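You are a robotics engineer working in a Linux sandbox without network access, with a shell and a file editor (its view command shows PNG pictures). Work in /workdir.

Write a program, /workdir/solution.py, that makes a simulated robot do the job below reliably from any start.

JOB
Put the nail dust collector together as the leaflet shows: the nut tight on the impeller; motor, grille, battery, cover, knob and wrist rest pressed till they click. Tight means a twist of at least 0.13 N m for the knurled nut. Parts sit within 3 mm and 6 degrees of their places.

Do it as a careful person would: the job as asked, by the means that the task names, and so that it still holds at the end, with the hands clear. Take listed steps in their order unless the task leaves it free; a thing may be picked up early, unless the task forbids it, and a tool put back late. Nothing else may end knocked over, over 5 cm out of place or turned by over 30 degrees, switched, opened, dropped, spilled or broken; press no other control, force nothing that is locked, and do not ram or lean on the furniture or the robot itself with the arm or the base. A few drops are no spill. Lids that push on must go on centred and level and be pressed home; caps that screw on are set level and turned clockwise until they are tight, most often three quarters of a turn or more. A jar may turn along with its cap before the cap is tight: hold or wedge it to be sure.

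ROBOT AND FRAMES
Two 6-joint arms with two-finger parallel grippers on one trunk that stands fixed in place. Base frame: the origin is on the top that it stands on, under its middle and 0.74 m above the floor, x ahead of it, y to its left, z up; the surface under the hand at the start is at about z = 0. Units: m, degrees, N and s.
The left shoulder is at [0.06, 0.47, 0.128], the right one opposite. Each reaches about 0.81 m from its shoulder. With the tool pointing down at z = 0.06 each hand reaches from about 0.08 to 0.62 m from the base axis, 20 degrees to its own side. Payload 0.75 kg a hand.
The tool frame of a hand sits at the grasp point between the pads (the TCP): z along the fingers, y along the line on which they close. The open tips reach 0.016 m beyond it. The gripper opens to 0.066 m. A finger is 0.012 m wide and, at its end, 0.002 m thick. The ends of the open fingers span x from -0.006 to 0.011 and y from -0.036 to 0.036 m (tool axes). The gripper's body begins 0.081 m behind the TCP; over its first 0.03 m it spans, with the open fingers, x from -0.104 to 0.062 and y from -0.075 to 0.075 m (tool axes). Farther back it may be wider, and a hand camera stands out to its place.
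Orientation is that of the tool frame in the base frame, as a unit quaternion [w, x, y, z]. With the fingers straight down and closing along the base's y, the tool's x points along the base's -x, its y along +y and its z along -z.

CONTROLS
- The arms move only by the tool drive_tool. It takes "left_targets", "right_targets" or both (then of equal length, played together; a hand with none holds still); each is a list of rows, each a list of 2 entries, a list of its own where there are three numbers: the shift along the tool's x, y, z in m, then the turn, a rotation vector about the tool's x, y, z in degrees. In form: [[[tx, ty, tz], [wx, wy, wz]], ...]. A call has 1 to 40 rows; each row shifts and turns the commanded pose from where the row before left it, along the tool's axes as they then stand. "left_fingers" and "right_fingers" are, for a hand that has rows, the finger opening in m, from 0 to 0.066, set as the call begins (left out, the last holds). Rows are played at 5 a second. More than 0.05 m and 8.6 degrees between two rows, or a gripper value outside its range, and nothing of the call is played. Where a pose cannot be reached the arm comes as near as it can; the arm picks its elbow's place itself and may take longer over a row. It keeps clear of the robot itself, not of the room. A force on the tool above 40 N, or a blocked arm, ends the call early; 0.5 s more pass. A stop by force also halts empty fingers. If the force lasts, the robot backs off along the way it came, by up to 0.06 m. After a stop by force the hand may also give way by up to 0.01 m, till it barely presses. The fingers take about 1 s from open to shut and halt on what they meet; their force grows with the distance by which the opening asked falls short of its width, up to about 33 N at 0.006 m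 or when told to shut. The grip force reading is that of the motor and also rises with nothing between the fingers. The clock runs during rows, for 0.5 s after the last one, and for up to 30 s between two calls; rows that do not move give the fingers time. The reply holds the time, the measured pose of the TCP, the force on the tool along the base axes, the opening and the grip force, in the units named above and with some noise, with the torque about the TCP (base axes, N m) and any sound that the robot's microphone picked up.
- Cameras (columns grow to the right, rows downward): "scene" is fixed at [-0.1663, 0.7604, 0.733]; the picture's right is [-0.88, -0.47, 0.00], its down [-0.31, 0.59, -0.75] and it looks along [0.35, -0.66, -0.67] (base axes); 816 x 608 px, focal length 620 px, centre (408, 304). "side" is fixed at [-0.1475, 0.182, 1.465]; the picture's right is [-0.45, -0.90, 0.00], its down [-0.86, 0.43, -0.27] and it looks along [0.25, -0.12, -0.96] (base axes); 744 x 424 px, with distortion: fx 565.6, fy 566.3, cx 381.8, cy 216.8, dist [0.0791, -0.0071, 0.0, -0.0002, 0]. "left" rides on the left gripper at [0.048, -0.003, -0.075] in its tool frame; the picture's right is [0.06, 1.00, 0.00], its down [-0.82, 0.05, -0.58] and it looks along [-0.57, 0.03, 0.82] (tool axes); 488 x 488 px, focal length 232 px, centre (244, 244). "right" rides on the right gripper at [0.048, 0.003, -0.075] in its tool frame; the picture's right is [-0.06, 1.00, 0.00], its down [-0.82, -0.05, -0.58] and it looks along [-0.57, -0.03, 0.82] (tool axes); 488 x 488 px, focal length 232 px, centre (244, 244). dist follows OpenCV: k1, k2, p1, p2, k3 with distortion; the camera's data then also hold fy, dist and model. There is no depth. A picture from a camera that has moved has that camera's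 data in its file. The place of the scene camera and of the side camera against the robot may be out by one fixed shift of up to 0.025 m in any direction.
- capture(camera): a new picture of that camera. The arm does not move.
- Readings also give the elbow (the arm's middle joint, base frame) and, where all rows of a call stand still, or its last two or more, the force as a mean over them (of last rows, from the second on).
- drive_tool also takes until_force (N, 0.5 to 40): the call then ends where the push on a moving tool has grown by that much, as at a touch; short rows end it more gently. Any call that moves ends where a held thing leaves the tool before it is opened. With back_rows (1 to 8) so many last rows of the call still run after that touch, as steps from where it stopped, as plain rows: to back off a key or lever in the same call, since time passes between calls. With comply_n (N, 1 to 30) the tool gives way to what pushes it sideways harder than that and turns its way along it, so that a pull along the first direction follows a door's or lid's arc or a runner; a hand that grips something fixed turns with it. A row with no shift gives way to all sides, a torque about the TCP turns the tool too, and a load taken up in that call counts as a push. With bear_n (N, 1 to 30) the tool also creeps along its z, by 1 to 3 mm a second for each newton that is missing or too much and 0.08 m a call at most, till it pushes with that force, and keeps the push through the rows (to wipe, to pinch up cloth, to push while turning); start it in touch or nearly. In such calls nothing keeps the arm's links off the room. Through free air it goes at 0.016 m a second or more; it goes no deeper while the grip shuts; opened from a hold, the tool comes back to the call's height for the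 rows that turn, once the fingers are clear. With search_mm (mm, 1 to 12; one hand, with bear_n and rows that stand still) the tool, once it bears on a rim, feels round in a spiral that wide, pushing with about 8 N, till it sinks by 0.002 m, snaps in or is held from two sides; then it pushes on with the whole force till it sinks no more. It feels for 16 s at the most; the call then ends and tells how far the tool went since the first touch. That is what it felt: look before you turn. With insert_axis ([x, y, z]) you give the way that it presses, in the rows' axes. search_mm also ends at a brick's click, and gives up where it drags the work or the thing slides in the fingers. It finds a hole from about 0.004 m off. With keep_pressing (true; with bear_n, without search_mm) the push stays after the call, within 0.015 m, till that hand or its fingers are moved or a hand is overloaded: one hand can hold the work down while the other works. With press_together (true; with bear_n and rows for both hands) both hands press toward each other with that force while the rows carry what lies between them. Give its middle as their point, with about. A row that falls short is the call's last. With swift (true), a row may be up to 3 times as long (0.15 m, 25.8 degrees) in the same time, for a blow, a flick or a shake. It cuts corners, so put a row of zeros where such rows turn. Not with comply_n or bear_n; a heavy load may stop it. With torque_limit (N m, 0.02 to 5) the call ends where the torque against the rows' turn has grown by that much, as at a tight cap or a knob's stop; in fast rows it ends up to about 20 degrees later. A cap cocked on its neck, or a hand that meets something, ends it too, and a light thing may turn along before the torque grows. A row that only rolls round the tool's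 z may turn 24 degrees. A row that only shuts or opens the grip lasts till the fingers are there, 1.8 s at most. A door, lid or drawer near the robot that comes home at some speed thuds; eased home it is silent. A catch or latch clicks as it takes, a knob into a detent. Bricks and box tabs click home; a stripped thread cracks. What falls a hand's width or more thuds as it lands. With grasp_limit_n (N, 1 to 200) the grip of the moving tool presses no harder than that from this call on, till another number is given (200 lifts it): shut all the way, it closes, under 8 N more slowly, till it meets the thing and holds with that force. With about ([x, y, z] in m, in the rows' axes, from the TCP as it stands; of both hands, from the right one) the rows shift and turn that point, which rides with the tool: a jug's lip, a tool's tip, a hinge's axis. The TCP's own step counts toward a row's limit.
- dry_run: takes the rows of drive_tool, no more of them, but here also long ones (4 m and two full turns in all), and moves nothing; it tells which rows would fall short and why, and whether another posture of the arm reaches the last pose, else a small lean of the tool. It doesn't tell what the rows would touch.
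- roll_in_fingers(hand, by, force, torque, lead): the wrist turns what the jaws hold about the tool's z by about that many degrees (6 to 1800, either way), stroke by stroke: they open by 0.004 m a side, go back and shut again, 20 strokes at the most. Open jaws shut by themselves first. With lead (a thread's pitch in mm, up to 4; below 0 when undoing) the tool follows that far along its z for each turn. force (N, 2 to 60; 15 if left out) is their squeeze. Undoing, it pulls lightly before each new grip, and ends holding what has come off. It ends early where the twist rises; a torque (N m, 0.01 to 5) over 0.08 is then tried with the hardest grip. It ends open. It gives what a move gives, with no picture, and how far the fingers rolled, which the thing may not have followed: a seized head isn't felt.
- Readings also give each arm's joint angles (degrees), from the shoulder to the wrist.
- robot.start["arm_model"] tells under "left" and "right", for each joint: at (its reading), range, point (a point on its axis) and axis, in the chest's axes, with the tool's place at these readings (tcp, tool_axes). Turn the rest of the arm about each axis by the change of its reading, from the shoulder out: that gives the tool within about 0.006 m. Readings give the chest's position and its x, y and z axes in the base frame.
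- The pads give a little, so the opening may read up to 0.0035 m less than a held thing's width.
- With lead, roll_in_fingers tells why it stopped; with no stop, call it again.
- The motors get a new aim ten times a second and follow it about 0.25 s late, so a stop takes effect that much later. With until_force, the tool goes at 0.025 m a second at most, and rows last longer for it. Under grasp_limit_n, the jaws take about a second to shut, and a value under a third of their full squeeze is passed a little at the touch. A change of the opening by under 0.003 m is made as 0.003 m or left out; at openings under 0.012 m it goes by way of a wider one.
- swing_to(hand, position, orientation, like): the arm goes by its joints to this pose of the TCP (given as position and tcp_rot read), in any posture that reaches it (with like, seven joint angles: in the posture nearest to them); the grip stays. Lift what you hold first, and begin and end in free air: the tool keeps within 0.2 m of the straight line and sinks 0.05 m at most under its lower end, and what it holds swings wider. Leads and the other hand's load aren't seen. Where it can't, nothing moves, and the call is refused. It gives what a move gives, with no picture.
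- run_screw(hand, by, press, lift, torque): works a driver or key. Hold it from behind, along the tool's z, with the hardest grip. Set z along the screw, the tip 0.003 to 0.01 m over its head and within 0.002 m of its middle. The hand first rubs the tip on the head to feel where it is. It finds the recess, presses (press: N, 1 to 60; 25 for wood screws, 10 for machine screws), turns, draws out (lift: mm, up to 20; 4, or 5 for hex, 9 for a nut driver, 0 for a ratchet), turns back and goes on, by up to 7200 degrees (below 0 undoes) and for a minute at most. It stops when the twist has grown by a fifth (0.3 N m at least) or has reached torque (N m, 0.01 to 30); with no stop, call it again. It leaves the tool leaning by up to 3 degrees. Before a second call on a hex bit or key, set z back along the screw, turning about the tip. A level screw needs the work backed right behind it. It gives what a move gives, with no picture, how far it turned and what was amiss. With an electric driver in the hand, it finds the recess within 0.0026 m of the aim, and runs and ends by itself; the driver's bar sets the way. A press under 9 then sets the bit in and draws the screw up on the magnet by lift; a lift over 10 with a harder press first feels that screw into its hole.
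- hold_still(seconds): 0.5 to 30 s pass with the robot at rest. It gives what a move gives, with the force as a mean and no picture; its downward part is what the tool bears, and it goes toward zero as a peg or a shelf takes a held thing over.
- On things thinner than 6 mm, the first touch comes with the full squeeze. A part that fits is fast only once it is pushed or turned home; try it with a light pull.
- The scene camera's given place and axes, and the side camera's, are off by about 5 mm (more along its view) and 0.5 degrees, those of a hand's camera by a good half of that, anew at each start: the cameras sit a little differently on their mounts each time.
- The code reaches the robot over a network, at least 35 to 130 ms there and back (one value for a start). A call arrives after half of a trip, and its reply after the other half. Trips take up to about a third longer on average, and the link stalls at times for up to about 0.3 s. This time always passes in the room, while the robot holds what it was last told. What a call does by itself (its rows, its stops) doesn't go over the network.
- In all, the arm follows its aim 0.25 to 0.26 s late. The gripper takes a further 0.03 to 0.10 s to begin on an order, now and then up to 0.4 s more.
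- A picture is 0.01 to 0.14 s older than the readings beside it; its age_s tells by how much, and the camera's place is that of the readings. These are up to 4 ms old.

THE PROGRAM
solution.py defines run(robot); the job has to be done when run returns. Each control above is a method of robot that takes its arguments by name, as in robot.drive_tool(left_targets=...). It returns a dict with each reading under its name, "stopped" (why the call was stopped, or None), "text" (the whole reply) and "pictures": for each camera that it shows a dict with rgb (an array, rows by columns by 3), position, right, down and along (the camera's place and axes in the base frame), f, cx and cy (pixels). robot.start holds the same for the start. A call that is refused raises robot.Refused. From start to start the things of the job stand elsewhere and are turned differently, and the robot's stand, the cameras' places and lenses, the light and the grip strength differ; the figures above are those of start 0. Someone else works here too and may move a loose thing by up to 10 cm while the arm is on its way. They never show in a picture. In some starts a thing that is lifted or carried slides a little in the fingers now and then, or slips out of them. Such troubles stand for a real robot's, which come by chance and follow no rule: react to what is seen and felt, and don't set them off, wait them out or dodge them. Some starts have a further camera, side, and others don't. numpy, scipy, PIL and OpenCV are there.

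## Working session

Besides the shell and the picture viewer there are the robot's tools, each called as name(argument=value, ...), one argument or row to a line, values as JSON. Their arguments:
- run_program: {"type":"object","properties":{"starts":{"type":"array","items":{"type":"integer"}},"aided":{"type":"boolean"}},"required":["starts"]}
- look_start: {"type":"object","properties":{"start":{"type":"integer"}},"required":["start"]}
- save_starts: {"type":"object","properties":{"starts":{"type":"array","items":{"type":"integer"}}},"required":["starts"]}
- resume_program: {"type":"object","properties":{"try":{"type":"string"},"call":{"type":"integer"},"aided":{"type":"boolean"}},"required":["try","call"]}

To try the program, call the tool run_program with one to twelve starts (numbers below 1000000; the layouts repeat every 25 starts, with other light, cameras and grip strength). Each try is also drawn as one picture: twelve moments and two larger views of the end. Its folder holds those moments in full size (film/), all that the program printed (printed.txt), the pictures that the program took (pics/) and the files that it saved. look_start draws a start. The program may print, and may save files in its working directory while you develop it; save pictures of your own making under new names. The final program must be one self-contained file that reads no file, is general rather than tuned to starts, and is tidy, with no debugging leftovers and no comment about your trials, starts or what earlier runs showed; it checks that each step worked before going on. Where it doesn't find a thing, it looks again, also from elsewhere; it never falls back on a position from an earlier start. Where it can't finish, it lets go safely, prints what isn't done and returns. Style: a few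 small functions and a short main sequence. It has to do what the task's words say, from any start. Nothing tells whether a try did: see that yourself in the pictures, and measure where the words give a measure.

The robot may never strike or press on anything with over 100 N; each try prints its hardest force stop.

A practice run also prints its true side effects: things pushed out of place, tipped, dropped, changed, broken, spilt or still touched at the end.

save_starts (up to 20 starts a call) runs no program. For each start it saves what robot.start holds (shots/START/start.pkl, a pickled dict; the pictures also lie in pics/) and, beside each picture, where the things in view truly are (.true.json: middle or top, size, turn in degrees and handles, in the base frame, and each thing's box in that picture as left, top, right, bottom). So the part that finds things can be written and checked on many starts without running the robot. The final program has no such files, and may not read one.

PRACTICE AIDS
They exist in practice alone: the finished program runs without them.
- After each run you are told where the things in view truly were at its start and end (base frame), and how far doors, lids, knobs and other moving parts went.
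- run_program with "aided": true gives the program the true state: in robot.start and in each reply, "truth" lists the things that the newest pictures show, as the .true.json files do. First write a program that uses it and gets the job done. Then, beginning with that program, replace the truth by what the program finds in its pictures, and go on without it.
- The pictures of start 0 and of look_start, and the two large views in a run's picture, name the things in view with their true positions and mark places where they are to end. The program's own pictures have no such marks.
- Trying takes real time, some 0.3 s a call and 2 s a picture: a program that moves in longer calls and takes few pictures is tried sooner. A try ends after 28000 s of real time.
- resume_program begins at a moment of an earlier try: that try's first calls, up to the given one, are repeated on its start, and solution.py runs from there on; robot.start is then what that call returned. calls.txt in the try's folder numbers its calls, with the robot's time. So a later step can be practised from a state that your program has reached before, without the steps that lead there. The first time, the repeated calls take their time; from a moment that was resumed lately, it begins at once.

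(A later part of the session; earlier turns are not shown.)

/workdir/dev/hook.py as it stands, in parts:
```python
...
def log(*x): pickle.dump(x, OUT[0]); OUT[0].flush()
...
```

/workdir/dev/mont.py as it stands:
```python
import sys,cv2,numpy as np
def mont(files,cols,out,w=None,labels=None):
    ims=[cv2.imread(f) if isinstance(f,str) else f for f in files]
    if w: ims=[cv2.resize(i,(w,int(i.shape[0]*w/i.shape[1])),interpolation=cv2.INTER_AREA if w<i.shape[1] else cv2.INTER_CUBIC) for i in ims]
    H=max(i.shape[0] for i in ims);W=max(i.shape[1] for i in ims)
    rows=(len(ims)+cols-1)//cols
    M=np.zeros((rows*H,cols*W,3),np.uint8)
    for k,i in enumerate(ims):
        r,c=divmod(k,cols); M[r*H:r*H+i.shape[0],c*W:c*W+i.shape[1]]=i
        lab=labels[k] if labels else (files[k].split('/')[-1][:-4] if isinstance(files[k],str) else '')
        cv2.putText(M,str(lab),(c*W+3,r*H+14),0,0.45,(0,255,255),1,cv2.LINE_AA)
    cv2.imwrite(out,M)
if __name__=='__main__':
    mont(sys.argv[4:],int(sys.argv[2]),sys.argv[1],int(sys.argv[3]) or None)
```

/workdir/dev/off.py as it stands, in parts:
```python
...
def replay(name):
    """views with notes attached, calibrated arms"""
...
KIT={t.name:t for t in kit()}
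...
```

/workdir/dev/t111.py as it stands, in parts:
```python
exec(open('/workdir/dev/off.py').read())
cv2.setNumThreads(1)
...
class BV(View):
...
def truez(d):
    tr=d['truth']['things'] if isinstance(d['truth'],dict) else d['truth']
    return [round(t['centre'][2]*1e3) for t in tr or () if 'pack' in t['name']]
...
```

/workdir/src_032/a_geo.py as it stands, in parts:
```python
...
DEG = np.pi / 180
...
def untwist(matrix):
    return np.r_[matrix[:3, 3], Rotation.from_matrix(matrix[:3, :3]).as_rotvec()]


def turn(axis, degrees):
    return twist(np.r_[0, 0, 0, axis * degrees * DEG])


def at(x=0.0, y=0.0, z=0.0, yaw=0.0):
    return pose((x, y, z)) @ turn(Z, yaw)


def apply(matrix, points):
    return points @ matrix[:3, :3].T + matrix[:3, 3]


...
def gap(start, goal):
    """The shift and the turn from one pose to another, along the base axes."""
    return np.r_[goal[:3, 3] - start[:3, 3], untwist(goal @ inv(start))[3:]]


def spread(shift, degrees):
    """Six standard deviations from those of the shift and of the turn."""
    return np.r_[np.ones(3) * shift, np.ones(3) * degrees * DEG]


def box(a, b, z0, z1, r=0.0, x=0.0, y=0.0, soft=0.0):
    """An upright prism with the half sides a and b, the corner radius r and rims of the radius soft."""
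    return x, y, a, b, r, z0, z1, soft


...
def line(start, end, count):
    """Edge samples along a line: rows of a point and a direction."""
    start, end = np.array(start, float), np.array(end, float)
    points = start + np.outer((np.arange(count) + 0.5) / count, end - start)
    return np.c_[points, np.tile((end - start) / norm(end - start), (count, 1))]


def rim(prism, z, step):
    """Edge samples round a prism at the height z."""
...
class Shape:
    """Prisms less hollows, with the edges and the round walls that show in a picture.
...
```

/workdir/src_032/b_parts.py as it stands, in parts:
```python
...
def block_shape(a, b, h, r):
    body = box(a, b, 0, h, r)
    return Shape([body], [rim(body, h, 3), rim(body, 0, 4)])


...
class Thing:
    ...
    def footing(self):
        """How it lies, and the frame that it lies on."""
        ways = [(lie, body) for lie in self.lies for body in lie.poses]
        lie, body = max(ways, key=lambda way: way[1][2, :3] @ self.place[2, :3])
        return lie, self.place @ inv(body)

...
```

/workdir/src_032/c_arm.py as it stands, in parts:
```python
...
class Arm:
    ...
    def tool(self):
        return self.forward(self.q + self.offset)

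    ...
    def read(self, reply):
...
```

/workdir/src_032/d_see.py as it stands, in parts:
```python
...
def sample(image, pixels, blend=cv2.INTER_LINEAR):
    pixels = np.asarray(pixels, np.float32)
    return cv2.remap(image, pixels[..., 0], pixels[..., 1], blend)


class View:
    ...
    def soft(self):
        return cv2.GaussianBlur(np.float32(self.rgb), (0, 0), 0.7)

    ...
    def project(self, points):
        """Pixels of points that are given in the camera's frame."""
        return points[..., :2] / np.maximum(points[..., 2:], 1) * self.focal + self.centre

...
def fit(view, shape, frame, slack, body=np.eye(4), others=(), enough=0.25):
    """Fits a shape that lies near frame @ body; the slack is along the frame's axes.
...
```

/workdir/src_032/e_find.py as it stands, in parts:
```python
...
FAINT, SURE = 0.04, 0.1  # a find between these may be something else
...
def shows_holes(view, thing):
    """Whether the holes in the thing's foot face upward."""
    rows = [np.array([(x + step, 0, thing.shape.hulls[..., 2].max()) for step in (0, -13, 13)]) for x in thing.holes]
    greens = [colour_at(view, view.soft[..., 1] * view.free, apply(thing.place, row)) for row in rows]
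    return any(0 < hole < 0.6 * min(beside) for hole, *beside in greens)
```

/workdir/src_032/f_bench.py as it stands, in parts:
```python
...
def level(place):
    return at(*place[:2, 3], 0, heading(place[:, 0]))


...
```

```bash
cd /workdir && cat > dev/t112.py <<'EOF'
exec(open('/workdir/dev/t111.py').read().split("if __name__")[0])
def bshape(a=34.8,b=18.6,h=42,n=10):
    body=box(a,b,0,h,1)
    return Shape([body],[rim(body,h,3),rim(body,0,4),*(line((x,y,0),(x,y,h),n) for x in (a,-a) for y in (b,-b))])
old=block_shape(34.8,18.6,42,1);new=bshape()
side=at(z=18.6)@turn(X,90)@at(z=-21)
mode=sys.argv[1]
if mode=='lie':
  for d in D:
    n=d['notes']
    if 'measure' in n and d['opening']>60 and n['measure']['match']>.27:
        v=BV(d);F=level(n['measure']['place']);sl=spread((4,4,2),(.3,.3,4))
        r=[fit(v,s,F,sl,b) for s,b in((old,at()),(new,at()),(new,side))]
        print(d['run'],d['call'],truez(d),' '.join('%.2f'%x[1] for x in r),gap(r[0][0],r[1][0])[:3].round(1),(r[2][0]@inv(side))[2,3].round(1))
else:
  R=[]
  for d in D:
    n=d['notes']
    if 'load' in n and d['opening']<39:
        v=BV(d);F=v.tool@at(2.5,0,12);body=inv(F)@v.tool@n['load']['prior'];sl=spread((1.5,.4,1.5),(.6,1.5,1.5))
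        r=[fit(v,s,F,sl,body) for s in(old,new)]
        g=untwist(inv(r[0][0])@r[1][0]);R.append([r[0][1],r[1][1],*g[:3],*g[3:]/DEG])
  R=np.array(R);print(len(R));print(np.percentile(R,[0,5,25,50,75,95,100],axis=0))
EOF
(OMP_NUM_THREADS=1 python dev/t112.py lie > /tmp/a.txt & OMP_NUM_THREADS=1 python dev/t112.py load; wait; cat /tmp/a.txt)
```

```text
277
[[ 0.56  0.56 -2.7  -0.27 -0.56 -0.46 -1.72 -0.4 ]
 [ 0.67  0.65 -0.24 -0.1  -0.   -0.15 -0.   -0.03]
 [ 0.78  0.77 -0.   -0.    0.   -0.   -0.   -0.  ]
 [ 0.85  0.84  0.    0.    0.   -0.    0.    0.  ]
 [ 0.9   0.9   0.    0.    0.    0.    0.    0.  ]
 [ 0.95  0.95  0.    0.    0.09  0.    0.07  0.  ]
 [ 0.96  0.96  0.61  0.09  1.35  0.4   1.39  0.59]]
023_start1 434 [21] 0.70 0.70 0.60 [0. 0. 0.] 0.2
023_start13 352 [21] 0.51 0.51 0.48 [0. 0. 0.] 2.1
023_start14 367 [21] 0.75 0.75 0.54 [0. 0. 0.] 0.3
023_start2 335 [21] 0.57 0.57 0.51 [0. 0. 0.] 0.1
023_start3 346 [21] 0.77 0.73 0.39 [ 0.2  0.1 -0.2] 3.3
023_start7 367 [21] 0.67 0.67 0.56 [0. 0. 0.] 0.6
024_start10 409 [21] 0.44 0.44 0.43 [0. 0. 0.] -1.2
024_start12 354 [21] 0.55 0.55 0.49 [ 0.   0.1 -0. ] 0.5
024_start15 356 [21] 0.67 0.67 0.53 [0. 0. 0.] 0.3
024_start16 367 [21] 0.48 0.48 0.45 [-1.4 -0.4  0.2] 1.0
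024_start17 494 [21] 0.61 0.61 0.52 [0. 0. 0.] 3.0
024_start18 345 [21] 0.62 0.62 0.48 [0. 0. 0.] -0.7
024_start19 371 [21] 0.64 0.64 0.47 [0. 0. 0.] 0.7
024_start20 381 [21] 0.62 0.56 0.39 [ 0. -0. -0.] 2.6
024_start20 400 [21] 0.73 0.73 0.47 [0. 0. 0.] -0.3
026_start17 298 [21] 0.64 0.64 0.53 [-0.  0.  0.] 3.0
026_start21 329 [21] 0.59 0.59 0.40 [0. 0. 0.] -0.3
026_start22 325 [21] 0.48 0.48 0.38 [-0. -0.  0.] 0.1
026_start23 350 [21] 0.80 0.80 0.57 [0. 0. 0.] -1.4
026_start24 427 [21] 0.50 0.50 0.44 [0. 0. 0.] -0.1
026_start6 427 [21] 0.60 0.60 0.41 [0. 0. 0.] -0.5
026_start7 313 [21] 0.60 0.60 0.56 [0. 0. 0.] 0.3
026_start8 323 [21] 0.68 0.68 0.51 [0. 0. 0.] 1.1
027_start26 356 [21] 0.63 0.63 0.54 [0. 0. 0.] 0.8
027_start27 480 [21] 0.53 0.53 0.48 [0. 0. 0.] -0.4
027_start28 408 [21] 0.74 0.71 0.48 [ 0.1  0.  -0.1] 3.4
027_start28 451 [21] 0.74 0.70 0.48 [ 0.3  0.2 -0.4] 3.2
027_start29 732 [21] 0.60 0.57 0.48 [ 1.3  0.4 -1.1] 0.8
027_start35 307 [21] 0.60 0.60 0.50 [-0.  0. -0.] -0.5
027_start35 351 [21] 0.61 0.61 0.53 [-0.  0. -0.] -0.7
027_start35 358 [21] 0.63 0.63 0.56 [0. 0. 0.] -0.2
027_start38 337 [21] 0.54 0.54 0.45 [0. 0. 0.] 1.1
027_start38 375 [21] 0.51 0.51 0.44 [0. 0. 0.] 1.6
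027_start44 403 [21] 0.54 0.54 0.42 [0. 0. 0.] 0.7
028_start30 323 [21] 0.83 0.73 0.48 [-0.4 -0.9  0.7] 1.4
028_start33 462 [21] 0.74 0.74 0.62 [0. 0. 0.] 0.9
028_start36 349 [21] 0.78 0.78 0.60 [0. 0. 0.] 1.5
028_start37 337 [21] 0.64 0.64 0.51 [-0.  0.  0.] 0.1
028_start39 330 [21] 0.77 0.77 0.54 [-0.  0. -0.] 0.1
028_start40 354 [21] 0.55 0.55 0.46 [0. 0. 0.] -0.4
028_start41 331 [21] 0.52 0.52 0.41 [ 0. -0. -0.] 1.2
032_start51 376 [21] 0.58 0.58 0.52 [0. 0. 0.] 0.6
032_start53 325 [21] 0.69 0.65 0.46 [ 0.6  0.9 -1. ] 3.1
032_start54 442 [21] 0.67 0.67 0.54 [0. 0. 0.] 0.7
032_start60 322 [21] 0.55 0.55 0.43 [0. 0. 0.] -1.0
032_start64 352 [21] 0.70 0.71 0.51 [-0.  0.  0.] 0.2
032_start64 396 [79] 0.54 0.54 0.58 [0. 0. 0.] -1.3
032_start64 444 [19] 0.45 0.44 0.63 [-0.  0.  0.] 0.1
032_start64 605 [19] 0.45 0.44 0.59 [0. 0. 0.] -0.7
032_start64 650 [19] 0.54 0.52 0.60 [0.  0.1 0.1] -2.6
032_start64 653 [19] 0.44 0.44 0.57 [0. 0. 0.] -0.1
032_start64 700 [19] 0.49 0.44 0.74 [0.1 0.1 0.2] -1.5
032_start64 718 [19] 0.41 0.41 0.69 [0. 0. 0.] -1.9
032_start64 720 [19] 0.40 0.40 0.65 [0. 0. 0.] -2.0
032_start64 872 [19] 0.48 0.48 0.62 [0. 0. 0.] -0.7
032_start64 880 [19] 0.46 0.47 0.72 [-0.5  0.  -0.1] -1.1
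032_start64 990 [19] 0.61 0.56 0.65 [ 0.  -5.2 -0.2] -0.7
032_start64 995 [19] 0.44 0.42 0.54 [-0.  0.  0.] -0.6
032_start66 342 [21] 0.65 0.65 0.56 [-0.  0.  0.] 1.4
032_start70 370 [21] 0.61 0.55 0.39 [ 0.3 -0.1 -0.4] 2.2
032_start70 420 [21] 0.70 0.70 0.48 [0. 0. 0.] 1.1
032_start73 340 [21] 0.70 0.70 0.48 [0. 0. 0.] 2.4
```

```bash
cd /workdir && cat > dev/t113.py <<'EOF'
exec(open('/workdir/dev/off.py').read())
cv2.setNumThreads(1)
rest=KIT['rest']
for run in sys.argv[1:]:
    L,arms,V=replay(run)
    for v in V:
        n=getattr(v,'notes',{})
        if v.name=='rest' and 'measure' in n and v.opening>60:
            P,m=n['measure']['place'],n['measure']['match']
            if 'near' in n and n['near']['found'][2]>SURE and n['near']['found'][1]>m+.15:P,m=n['near']['found'][:2]
            if m<.27:continue
            rest.place=P;F=rest.footing()[1];top=apply(inv(F)@P,rest.shape.hulls)[...,2].max()
            pts=np.array([[(c+x,0,top) for x in np.arange(-9,9.1,1.5)] for c in(-60,60)])
            px=v.project(apply(inv(v.camera)@F,pts));fr=sample(v.free,px)>.9
            res=[]
            for ch in(0,1):
                red=np.where(fr,sample(np.log(v.soft[...,ch]+6),px),np.nan);res.append(np.abs(np.diff(red,axis=1)).mean(1))
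            print(run,v.call,'m%.2f'%m,'z%.1f'%P[2,2],'tilt%.0f'%(np.arccos(-v.tool[2,2])/DEG),shows_holes(v,rest),*res,flush=True)
EOF
(OMP_NUM_THREADS=1 python dev/t113.py $(cd runs; ls -d 031_* 030_* 026_*) > /tmp/a.txt & OMP_NUM_THREADS=1 python dev/t113.py $(cd runs; ls -d 027_* 028_* 032_* 029_*) > /tmp/b.txt; wait; cat /tmp/a.txt /tmp/b.txt | cut -c5-)
```

```text
start17 431 m0.99 z1.0 tilt1 False [0. 0.] [0.01 0.  ]
start21 427 m0.98 z1.0 tilt14 False [0. 0.] [0. 0.]
start22 419 m0.91 z1.0 tilt22 False [0. 0.] [0. 0.]
start23 444 m0.97 z1.0 tilt25 False [0. 0.] [0.   0.01]
start23 452 m0.93 z1.0 tilt24 False [0.   0.01] [0.   0.01]
start24 522 m0.94 z1.0 tilt12 False [ nan 0.01] [ nan 0.01]
start6 536 m0.96 z1.0 tilt23 False [0.   0.01] [0.01 0.01]
start7 431 m0.98 z1.0 tilt0 False [ nan 0.01] [ nan 0.01]
start8 421 m0.98 z1.0 tilt2 False [0.01 0.  ] [0.01 0.  ]
start13 50 m0.97 z1.0 tilt1 False [ nan 0.01] [ nan 0.01]
start13 52 m0.85 z1.0 tilt0 False [0.01 0.01] [0.01 0.01]
start13 75 m0.82 z1.0 tilt1 False [0.01 0.02] [0.01 0.01]
start13 77 m0.94 z1.0 tilt24 False [0.01 0.02] [0.01 0.01]
start13 79 m0.89 z1.0 tilt12 False [0.01 0.02] [0.01 0.02]
start13 123 m0.93 z-0.2 tilt23 False [0.01 0.01] [0.01 0.01]
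start13 140 m0.51 z1.0 tilt0 False [0.01 0.01] [0.01 0.01]
start16 50 m0.95 z1.0 tilt24 False [0.01 0.  ] [0.01 0.  ]
start16 52 m0.83 z1.0 tilt0 False [0.01 0.  ] [0.01 0.  ]
start16 102 m0.96 z1.0 tilt1 True [ nan 0.35] [ nan 0.44]
start16 104 m0.93 z1.0 tilt0 True [nan 0.3] [ nan 0.39]
start16 124 m0.95 z1.0 tilt24 True [ nan 0.13] [ nan 0.15]
start16 126 m0.93 z1.0 tilt1 True [nan 0.3] [ nan 0.36]
start16 174 m0.89 z1.0 tilt1 True [ nan 0.34] [ nan 0.42]
start16 224 m0.94 z1.0 tilt1 True [ nan 0.32] [ nan 0.39]
start19 51 m0.98 z1.0 tilt2 False [0. 0.] [0. 0.]
start19 53 m0.98 z1.0 tilt0 False [ 0. nan] [ 0. nan]
start19 109 m0.97 z1.0 tilt1 False [0. 0.] [0.   0.01]
start19 111 m0.98 z1.0 tilt0 False [0. 0.] [0. 0.]
start19 156 m0.97 z1.0 tilt0 False [0. 0.] [0. 0.]
start2 50 m0.98 z1.0 tilt11 False [0.01 0.01] [0.01 0.01]
start2 52 m0.85 z1.0 tilt0 False [0.01 0.01] [0.01 0.01]
start2 101 m0.84 z1.0 tilt1 True [0.27 0.09] [0.32 0.12]
start2 123 m0.77 z1.0 tilt13 False [0.07 0.01] [0.08 0.01]
start2 125 m0.91 z1.0 tilt12 True [0.34 0.08] [0.4 0.1]
start2 127 m0.81 z1.0 tilt0 True [0.34 0.07] [0.38 0.09]
start2 147 m0.75 z1.0 tilt13 False [0.08 0.01] [0.08 0.01]
start2 149 m0.80 z1.0 tilt12 True [0.35 0.07] [0.4  0.08]
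start2 151 m0.77 z1.0 tilt1 True [0.29 0.06] [0.32 0.09]
start2 175 m0.77 z1.0 tilt11 False [0.06 0.01] [0.06 0.01]
start2 177 m0.92 z1.0 tilt12 True [0.37 0.08] [0.45 0.09]
start2 179 m0.80 z1.0 tilt0 True [0.33 0.07] [0.39 0.08]
start5 50 m0.95 z1.0 tilt13 False [0.01 0.01] [0.01 0.01]
start5 52 m0.99 z1.0 tilt1 False [ nan 0.01] [ nan 0.01]
start5 73 m0.96 z1.0 tilt12 False [ nan 0.01] [ nan 0.01]
start5 75 m0.97 z1.0 tilt13 False [0.02 0.01] [0.01 0.01]
start5 77 m0.96 z1.0 tilt11 False [0.01 0.01] [0.01 0.01]
start5 125 m0.95 z0.2 tilt24 False [0.01 0.01] [0.01 0.01]
start5 142 m0.86 z0.0 tilt13 False [0.01 0.01] [0.01 0.01]
start5 144 m0.60 z0.0 tilt20 False [0.01 0.01] [0.01 0.01]
start5 162 m0.72 z0.0 tilt12 False [0.01 0.01] [0.01 0.01]
start5 164 m0.62 z0.0 tilt21 False [0.01 0.01] [0.01 0.01]
start5 181 m0.72 z0.0 tilt13 False [0.01 0.01] [0.01 0.01]
start5 183 m0.64 z-0.2 tilt20 False [0.01 0.01] [0.02 0.01]
start5 185 m0.94 z-0.2 tilt23 False [0.01 0.01] [0.01 0.01]
start9 50 m0.97 z1.0 tilt13 False [0. 0.] [0. 0.]
start9 52 m0.99 z1.0 tilt1 False [nan  0.] [nan  0.]
start9 72 m0.98 z1.0 tilt12 False [nan  0.] [ nan 0.01]
start9 74 m0.99 z1.0 tilt12 False [0. 0.] [0. 0.]
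start9 76 m0.99 z1.0 tilt12 False [0. 0.] [0. 0.]
start1 50 m0.80 z1.0 tilt47 False [0. 0.] [0. 0.]
start1 52 m0.97 z1.0 tilt44 False [ 0. nan] [ 0. nan]
start1 71 m0.83 z1.0 tilt1 True [0.34 0.12] [0.39 0.14]
start1 74 m0.67 z1.0 tilt55 False [0.01 0.06] [0.01 0.08]
start1 93 m0.83 z1.0 tilt1 False [0. 0.] [0. 0.]
start1 95 m0.96 z1.0 tilt1 False [nan  0.] [nan  0.]
start1 97 m0.95 z1.0 tilt0 False [0. 0.] [0. 0.]
start1 140 m0.98 z1.0 tilt0 True [0.36 0.17] [0.41 0.19]
start1 142 m0.96 z1.0 tilt20 True [0.36 0.25] [0.43 0.3 ]
start1 159 m0.99 z1.0 tilt1 True [ nan 0.17] [ nan 0.18]
start1 161 m0.91 z1.0 tilt46 True [ nan 0.28] [ nan 0.34]
start1 178 m0.84 z1.0 tilt1 False [0. 0.] [0. 0.]
start1 180 m0.96 z1.0 tilt1 False [0. 0.] [0. 0.]
start1 182 m0.96 z1.0 tilt0 False [0. 0.] [0. 0.]
start1 228 m0.99 z1.0 tilt0 True [ nan 0.14] [ nan 0.15]
start1 230 m0.96 z1.0 tilt20 True [0.37 0.3 ] [0.45 0.37]
start1 274 m0.99 z1.0 tilt0 False [0.   0.01] [0.01 0.01]
start11 50 m0.93 z1.0 tilt46 False [ 0. nan] [0.01  nan]
start11 66 m0.99 z1.0 tilt1 True [ nan 0.35] [ nan 0.41]
start11 68 m0.88 z1.0 tilt46 True [0.29  nan] [0.33  nan]
start11 85 m0.97 z1.0 tilt1 False [nan  0.] [ nan 0.01]
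start11 87 m0.98 z1.0 tilt1 False [0. 0.] [0. 0.]
start11 89 m0.99 z1.0 tilt0 False [0. 0.] [0. 0.]
start11 134 m0.94 z0.4 tilt32 False [0.01 0.  ] [0.01 0.  ]
start11 151 m0.99 z1.0 tilt0 True [0.38 0.12] [0.43 0.12]
start11 153 m0.76 z1.0 tilt45 False [0.04 0.  ] [0.04 0.01]
start11 172 m0.85 z1.0 tilt1 False [0. 0.] [0.   0.01]
start11 174 m0.98 z1.0 tilt0 False [0.   0.01] [0.01 0.01]
start11 176 m0.98 z1.0 tilt0 False [0. 0.] [0.   0.01]
start11 224 m0.55 z-0.0 tilt0 False [0. 0.] [0.   0.01]
start11 246 m0.96 z1.0 tilt0 True [0.35 0.12] [0.39 0.12]
start15 51 m0.74 z1.0 tilt45 False [ 0. nan] [0.01  nan]
start15 69 m0.98 z1.0 tilt1 True [0.34  nan] [0.42  nan]
start15 71 m0.77 z1.0 tilt46 False [0.01 0.06] [0.02 0.07]
start15 87 m0.79 z1.0 tilt1 False [0.   0.01] [0. 0.]
start15 89 m0.97 z1.0 tilt0 False [0. 0.] [0.   0.01]
start15 91 m0.96 z1.0 tilt0 False [0. 0.] [0.01 0.  ]
start15 134 m0.52 z1.0 tilt0 False [0.01 0.  ] [0.01 0.  ]
start15 136 m0.72 z-0.0 tilt1 False [nan  0.] [ nan 0.01]
start15 138 m0.56 z-0.0 tilt1 False [0. 0.] [0.01 0.01]
start22 50 m0.70 z1.0 tilt44 False [0. 0.] [0. 0.]
start22 52 m0.93 z1.0 tilt46 False [ 0. nan] [ 0. nan]
start22 69 m0.94 z1.0 tilt12 True [nan 0.4] [ nan 0.44]
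start22 71 m0.89 z1.0 tilt46 True [0.28  nan] [0.32  nan]
start22 88 m0.94 z1.0 tilt12 False [nan  0.] [ nan 0.01]
start22 90 m0.96 z1.0 tilt13 False [0. 0.] [0.01 0.01]
start22 92 m0.97 z1.0 tilt12 False [0.   0.01] [0.   0.01]
start22 135 m0.98 z1.0 tilt12 True [0.32 0.12] [0.38 0.13]
start22 137 m0.88 z1.0 tilt46 True [nan 0.3] [ nan 0.35]
start22 156 m0.94 z1.0 tilt12 False [nan  0.] [ nan 0.01]
start22 158 m0.97 z1.0 tilt12 False [0. 0.] [0.   0.01]
start22 160 m0.95 z1.0 tilt12 False [0. 0.] [0.   0.01]
start22 203 m0.97 z1.0 tilt12 False [0. 0.] [0.01 0.  ]
start4 50 m0.76 z1.0 tilt44 False [0.01 0.  ] [0.01 0.01]
start4 67 m0.99 z1.0 tilt12 True [0.31  nan] [0.36  nan]
start4 69 m0.74 z1.0 tilt45 False [0.01 0.06] [0.03 0.08]
start4 87 m0.97 z1.0 tilt12 False [0.01  nan] [0.01  nan]
start4 89 m0.95 z1.0 tilt12 False [0.01 0.  ] [0.01 0.01]
start4 91 m0.96 z1.0 tilt12 False [0.02 0.01] [0.01 0.01]
start4 139 m0.56 z-0.0 tilt0 False [0.01 0.01] [0.01 0.01]
start4 156 m0.98 z1.0 tilt12 True [0.37 0.11] [0.44 0.12]
start4 158 m0.98 z1.0 tilt0 True [0.38 0.19] [0.45 0.19]
start4 175 m0.99 z1.0 tilt13 True [0.31 0.07] [0.37 0.08]
start4 177 m0.87 z1.0 tilt46 True [nan 0.3] [ nan 0.31]
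start4 196 m0.98 z1.0 tilt11 False [0.01  nan] [0.01  nan]
start4 198 m0.98 z1.0 tilt13 False [0.01 0.01] [0.01 0.02]
start4 200 m0.97 z1.0 tilt12 False [0.01 0.01] [0.01 0.01]
start4 242 m0.50 z1.0 tilt12 False [0.01 0.  ] [0.01 0.  ]
start4 244 m0.75 z0.4 tilt11 False [0.01 0.01] [0.01 0.01]
start4 246 m0.85 z-0.4 tilt24 False [0.01 0.01] [0.01 0.01]
start4 248 m0.52 z-0.0 tilt25 False [0.01 0.01] [0.01 0.01]
start4 250 m0.57 z-0.0 tilt0 False [0.01 0.01] [0.01 0.01]
start4 267 m0.96 z1.0 tilt12 True [0.35 0.12] [0.4  0.13]
start4 269 m0.92 z1.0 tilt21 True [0.4  0.32] [0.44 0.41]
start4 286 m0.99 z1.0 tilt13 True [0.36 0.06] [0.45 0.07]
start4 288 m0.86 z1.0 tilt46 True [ nan 0.31] [ nan 0.33]
start4 308 m0.98 z1.0 tilt12 False [0.01  nan] [0.01  nan]
start4 310 m0.97 z1.0 tilt12 False [0.01 0.01] [0.   0.01]
start7 50 m0.96 z1.0 tilt1 False [0.01 0.01] [0.01 0.01]
start26 538 m0.94 z1.0 tilt0 False [0. 0.] [0.01 0.  ]
start26 577 m0.95 z1.0 tilt0 False [nan  0.] [nan  0.]
start26 584 m0.95 z1.0 tilt1 False [0. 0.] [0. 0.]
start26 622 m0.95 z1.0 tilt0 False [0. 0.] [0. 0.]
start26 663 m0.51 z1.0 tilt1 False [0. 0.] [0.01 0.  ]
start27 671 m0.96 z1.0 tilt1 False [0.01 0.  ] [0.01 0.01]
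start28 662 m0.91 z1.0 tilt35 False [0.   0.01] [0.   0.01]
start35 556 m0.96 z1.0 tilt24 False [0.01 0.01] [0.01 0.01]
start35 597 m0.96 z1.0 tilt1 False [0.01 0.01] [0.01 0.01]
start38 458 m0.98 z1.0 tilt0 False [nan  0.] [ nan 0.01]
start44 641 m0.96 z1.0 tilt0 False [ 0. nan] [0.01  nan]
start30 420 m0.97 z1.0 tilt13 False [0.   0.01] [0.01 0.01]
start33 547 m0.98 z1.0 tilt0 False [nan  0.] [nan  0.]
start36 457 m0.98 z1.0 tilt1 False [ nan 0.01] [ nan 0.01]
start37 416 m0.94 z1.0 tilt13 False [0. 0.] [0.01 0.  ]
start39 442 m0.98 z1.0 tilt36 False [0.01 0.  ] [0.01 0.  ]
start40 443 m0.98 z1.0 tilt1 False [0.01  nan] [0.01  nan]
start41 418 m0.97 z1.0 tilt25 False [0. 0.] [0. 0.]
start32 347 m0.95 z1.0 tilt0 False [ nan 0.01] [ nan 0.01]
start32 413 m0.46 z1.0 tilt13 False [nan  0.] [nan  0.]
start32 418 m0.28 z1.0 tilt12 False [ 0. nan] [ 0. nan]
start32 423 m0.76 z1.0 tilt0 False [0. 0.] [0. 0.]
start32 434 m0.98 z1.0 tilt12 False [nan  0.] [nan  0.]
start32 436 m0.94 z1.0 tilt1 False [ 0. nan] [ 0. nan]
start32 494 m0.92 z1.0 tilt0 False [nan nan] [nan nan]
start32 496 m0.69 z1.0 tilt14 False [nan  0.] [nan  0.]
start32 513 m0.98 z1.0 tilt0 False [0. 0.] [0.01 0.  ]
start42 356 m0.99 z1.0 tilt1 False [0. 0.] [0. 0.]
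start42 377 m0.71 z1.0 tilt0 False [0. 0.] [0. 0.]
start42 398 m0.91 z1.0 tilt0 False [0. 0.] [0.01 0.  ]
start42 448 m0.94 z1.0 tilt1 False [nan  0.] [nan  0.]
start42 450 m0.93 z1.0 tilt8 False [0. 0.] [0. 0.]
start42 467 m0.93 z1.0 tilt0 False [0. 0.] [0. 0.]
start43 398 m0.99 z1.0 tilt1 False [0. 0.] [0.01 0.  ]
start43 418 m0.81 z1.0 tilt0 False [0.01 0.  ] [0.01 0.  ]
start43 439 m0.98 z1.0 tilt0 False [0. 0.] [0.   0.01]
start43 479 m0.72 z1.0 tilt17 True [0.3  0.13] [0.38 0.13]
start43 481 m0.96 z1.0 tilt23 True [0.31 0.06] [0.35 0.07]
start43 518 m0.72 z1.0 tilt13 True [0.25 0.24] [0.27 0.26]
start43 537 m0.96 z1.0 tilt0 True [0.34 0.13] [0.41 0.13]
start43 650 m0.98 z1.0 tilt1 True [0.35 0.17] [0.4  0.18]
start45 312 m0.98 z1.0 tilt2 False [nan  0.] [nan  0.]
start45 352 m0.66 z1.0 tilt12 False [0.38 0.17] [0.4 0.2]
start45 354 m0.60 z1.0 tilt24 False [0.12 0.05] [0.13 0.07]
start45 371 m0.61 z1.0 tilt24 True [0.38 0.25] [0.41 0.31]
start45 376 m0.67 z1.0 tilt0 False [0.22 0.14] [0.24 0.16]
start45 381 m0.69 z1.0 tilt1 False [0.27 0.28] [0.3  0.34]
start45 398 m0.61 z1.0 tilt24 False [0.17 0.06] [0.19 0.07]
start45 414 m0.59 z1.0 tilt24 True [0.36 0.26] [0.4  0.32]
start45 419 m0.62 z1.0 tilt24 False [0.01 0.06] [0.02 0.08]
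start45 436 m0.61 z1.0 tilt24 True [0.37 0.26] [0.4 0.3]
start45 441 m0.66 z1.0 tilt1 False [0.25 0.16] [0.26 0.18]
start46 328 m0.98 z1.0 tilt11 False [0.01 0.  ] [0.01 0.01]
start46 351 m0.58 z1.0 tilt2 False [0.02 0.07] [0.03 0.09]
start46 397 m0.82 z0.9 tilt5 False [0.01 0.01] [0.01 0.01]
start46 400 m0.79 z1.0 tilt20 False [0.01 0.01] [0.01 0.01]
start46 419 m0.96 z1.0 tilt1 False [0.01 0.01] [0.01 0.02]
start46 465 m0.67 z1.0 tilt9 False [ 0. nan] [0.01  nan]
start46 468 m0.76 z1.0 tilt18 False [0.01 0.01] [0.01 0.02]
start46 487 m0.97 z1.0 tilt0 False [0.01 0.01] [0.01 0.01]
start47 277 m0.93 z1.0 tilt13 False [0.01 0.  ] [0.01 0.  ]
start47 316 m0.96 z1.0 tilt12 False [0. 0.] [0.   0.01]
start47 355 m0.99 z1.0 tilt11 True [0.33 0.13] [0.41 0.14]
start47 483 m0.97 z1.0 tilt12 True [0.31 0.11] [0.36 0.12]
start48 266 m0.99 z1.0 tilt24 False [0. 0.] [0.01 0.01]
start48 319 m0.55 z1.0 tilt14 False [0.12 0.04] [0.12 0.04]
start48 374 m0.82 z0.9 tilt16 False [0.01 0.  ] [0.01 0.  ]
start48 376 m0.70 z0.9 tilt22 False [0.01 0.  ] [0.01 0.  ]
start48 394 m0.85 z1.0 tilt24 False [0. 0.] [0.01 0.01]
start48 418 m0.76 z1.0 tilt23 False [0.   0.01] [0.   0.01]
start48 435 m0.84 z1.0 tilt24 False [0.   0.01] [0.01 0.01]
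start49 480 m0.96 z1.0 tilt12 False [0.01 0.01] [0.01 0.01]
start49 487 m0.96 z1.0 tilt11 False [0.01 0.01] [0.01 0.01]
start49 526 m0.37 z1.0 tilt1 False [ nan 0.07] [ nan 0.03]
start49 552 m0.99 z1.0 tilt12 False [0. 0.] [0.01 0.01]
start49 596 m0.98 z1.0 tilt25 False [0.01 0.  ] [0.01 0.01]
start51 467 m0.96 z1.0 tilt1 False [ nan 0.01] [ nan 0.01]
start53 423 m0.94 z1.0 tilt35 False [0.   0.01] [0.   0.01]
start54 537 m0.98 z1.0 tilt12 False [0.01 0.01] [0.   0.01]
start60 415 m0.97 z1.0 tilt1 False [0. 0.] [0.01 0.  ]
start66 432 m0.97 z1.0 tilt25 False [0. 0.] [0.01 0.  ]
start70 513 m0.97 z1.0 tilt1 False [nan  0.] [nan  0.]
start70 557 m0.97 z1.0 tilt0 False [0. 0.] [0. 0.]
start73 432 m0.97 z1.0 tilt24 False [0.01 0.  ] [0.01 0.  ]
```

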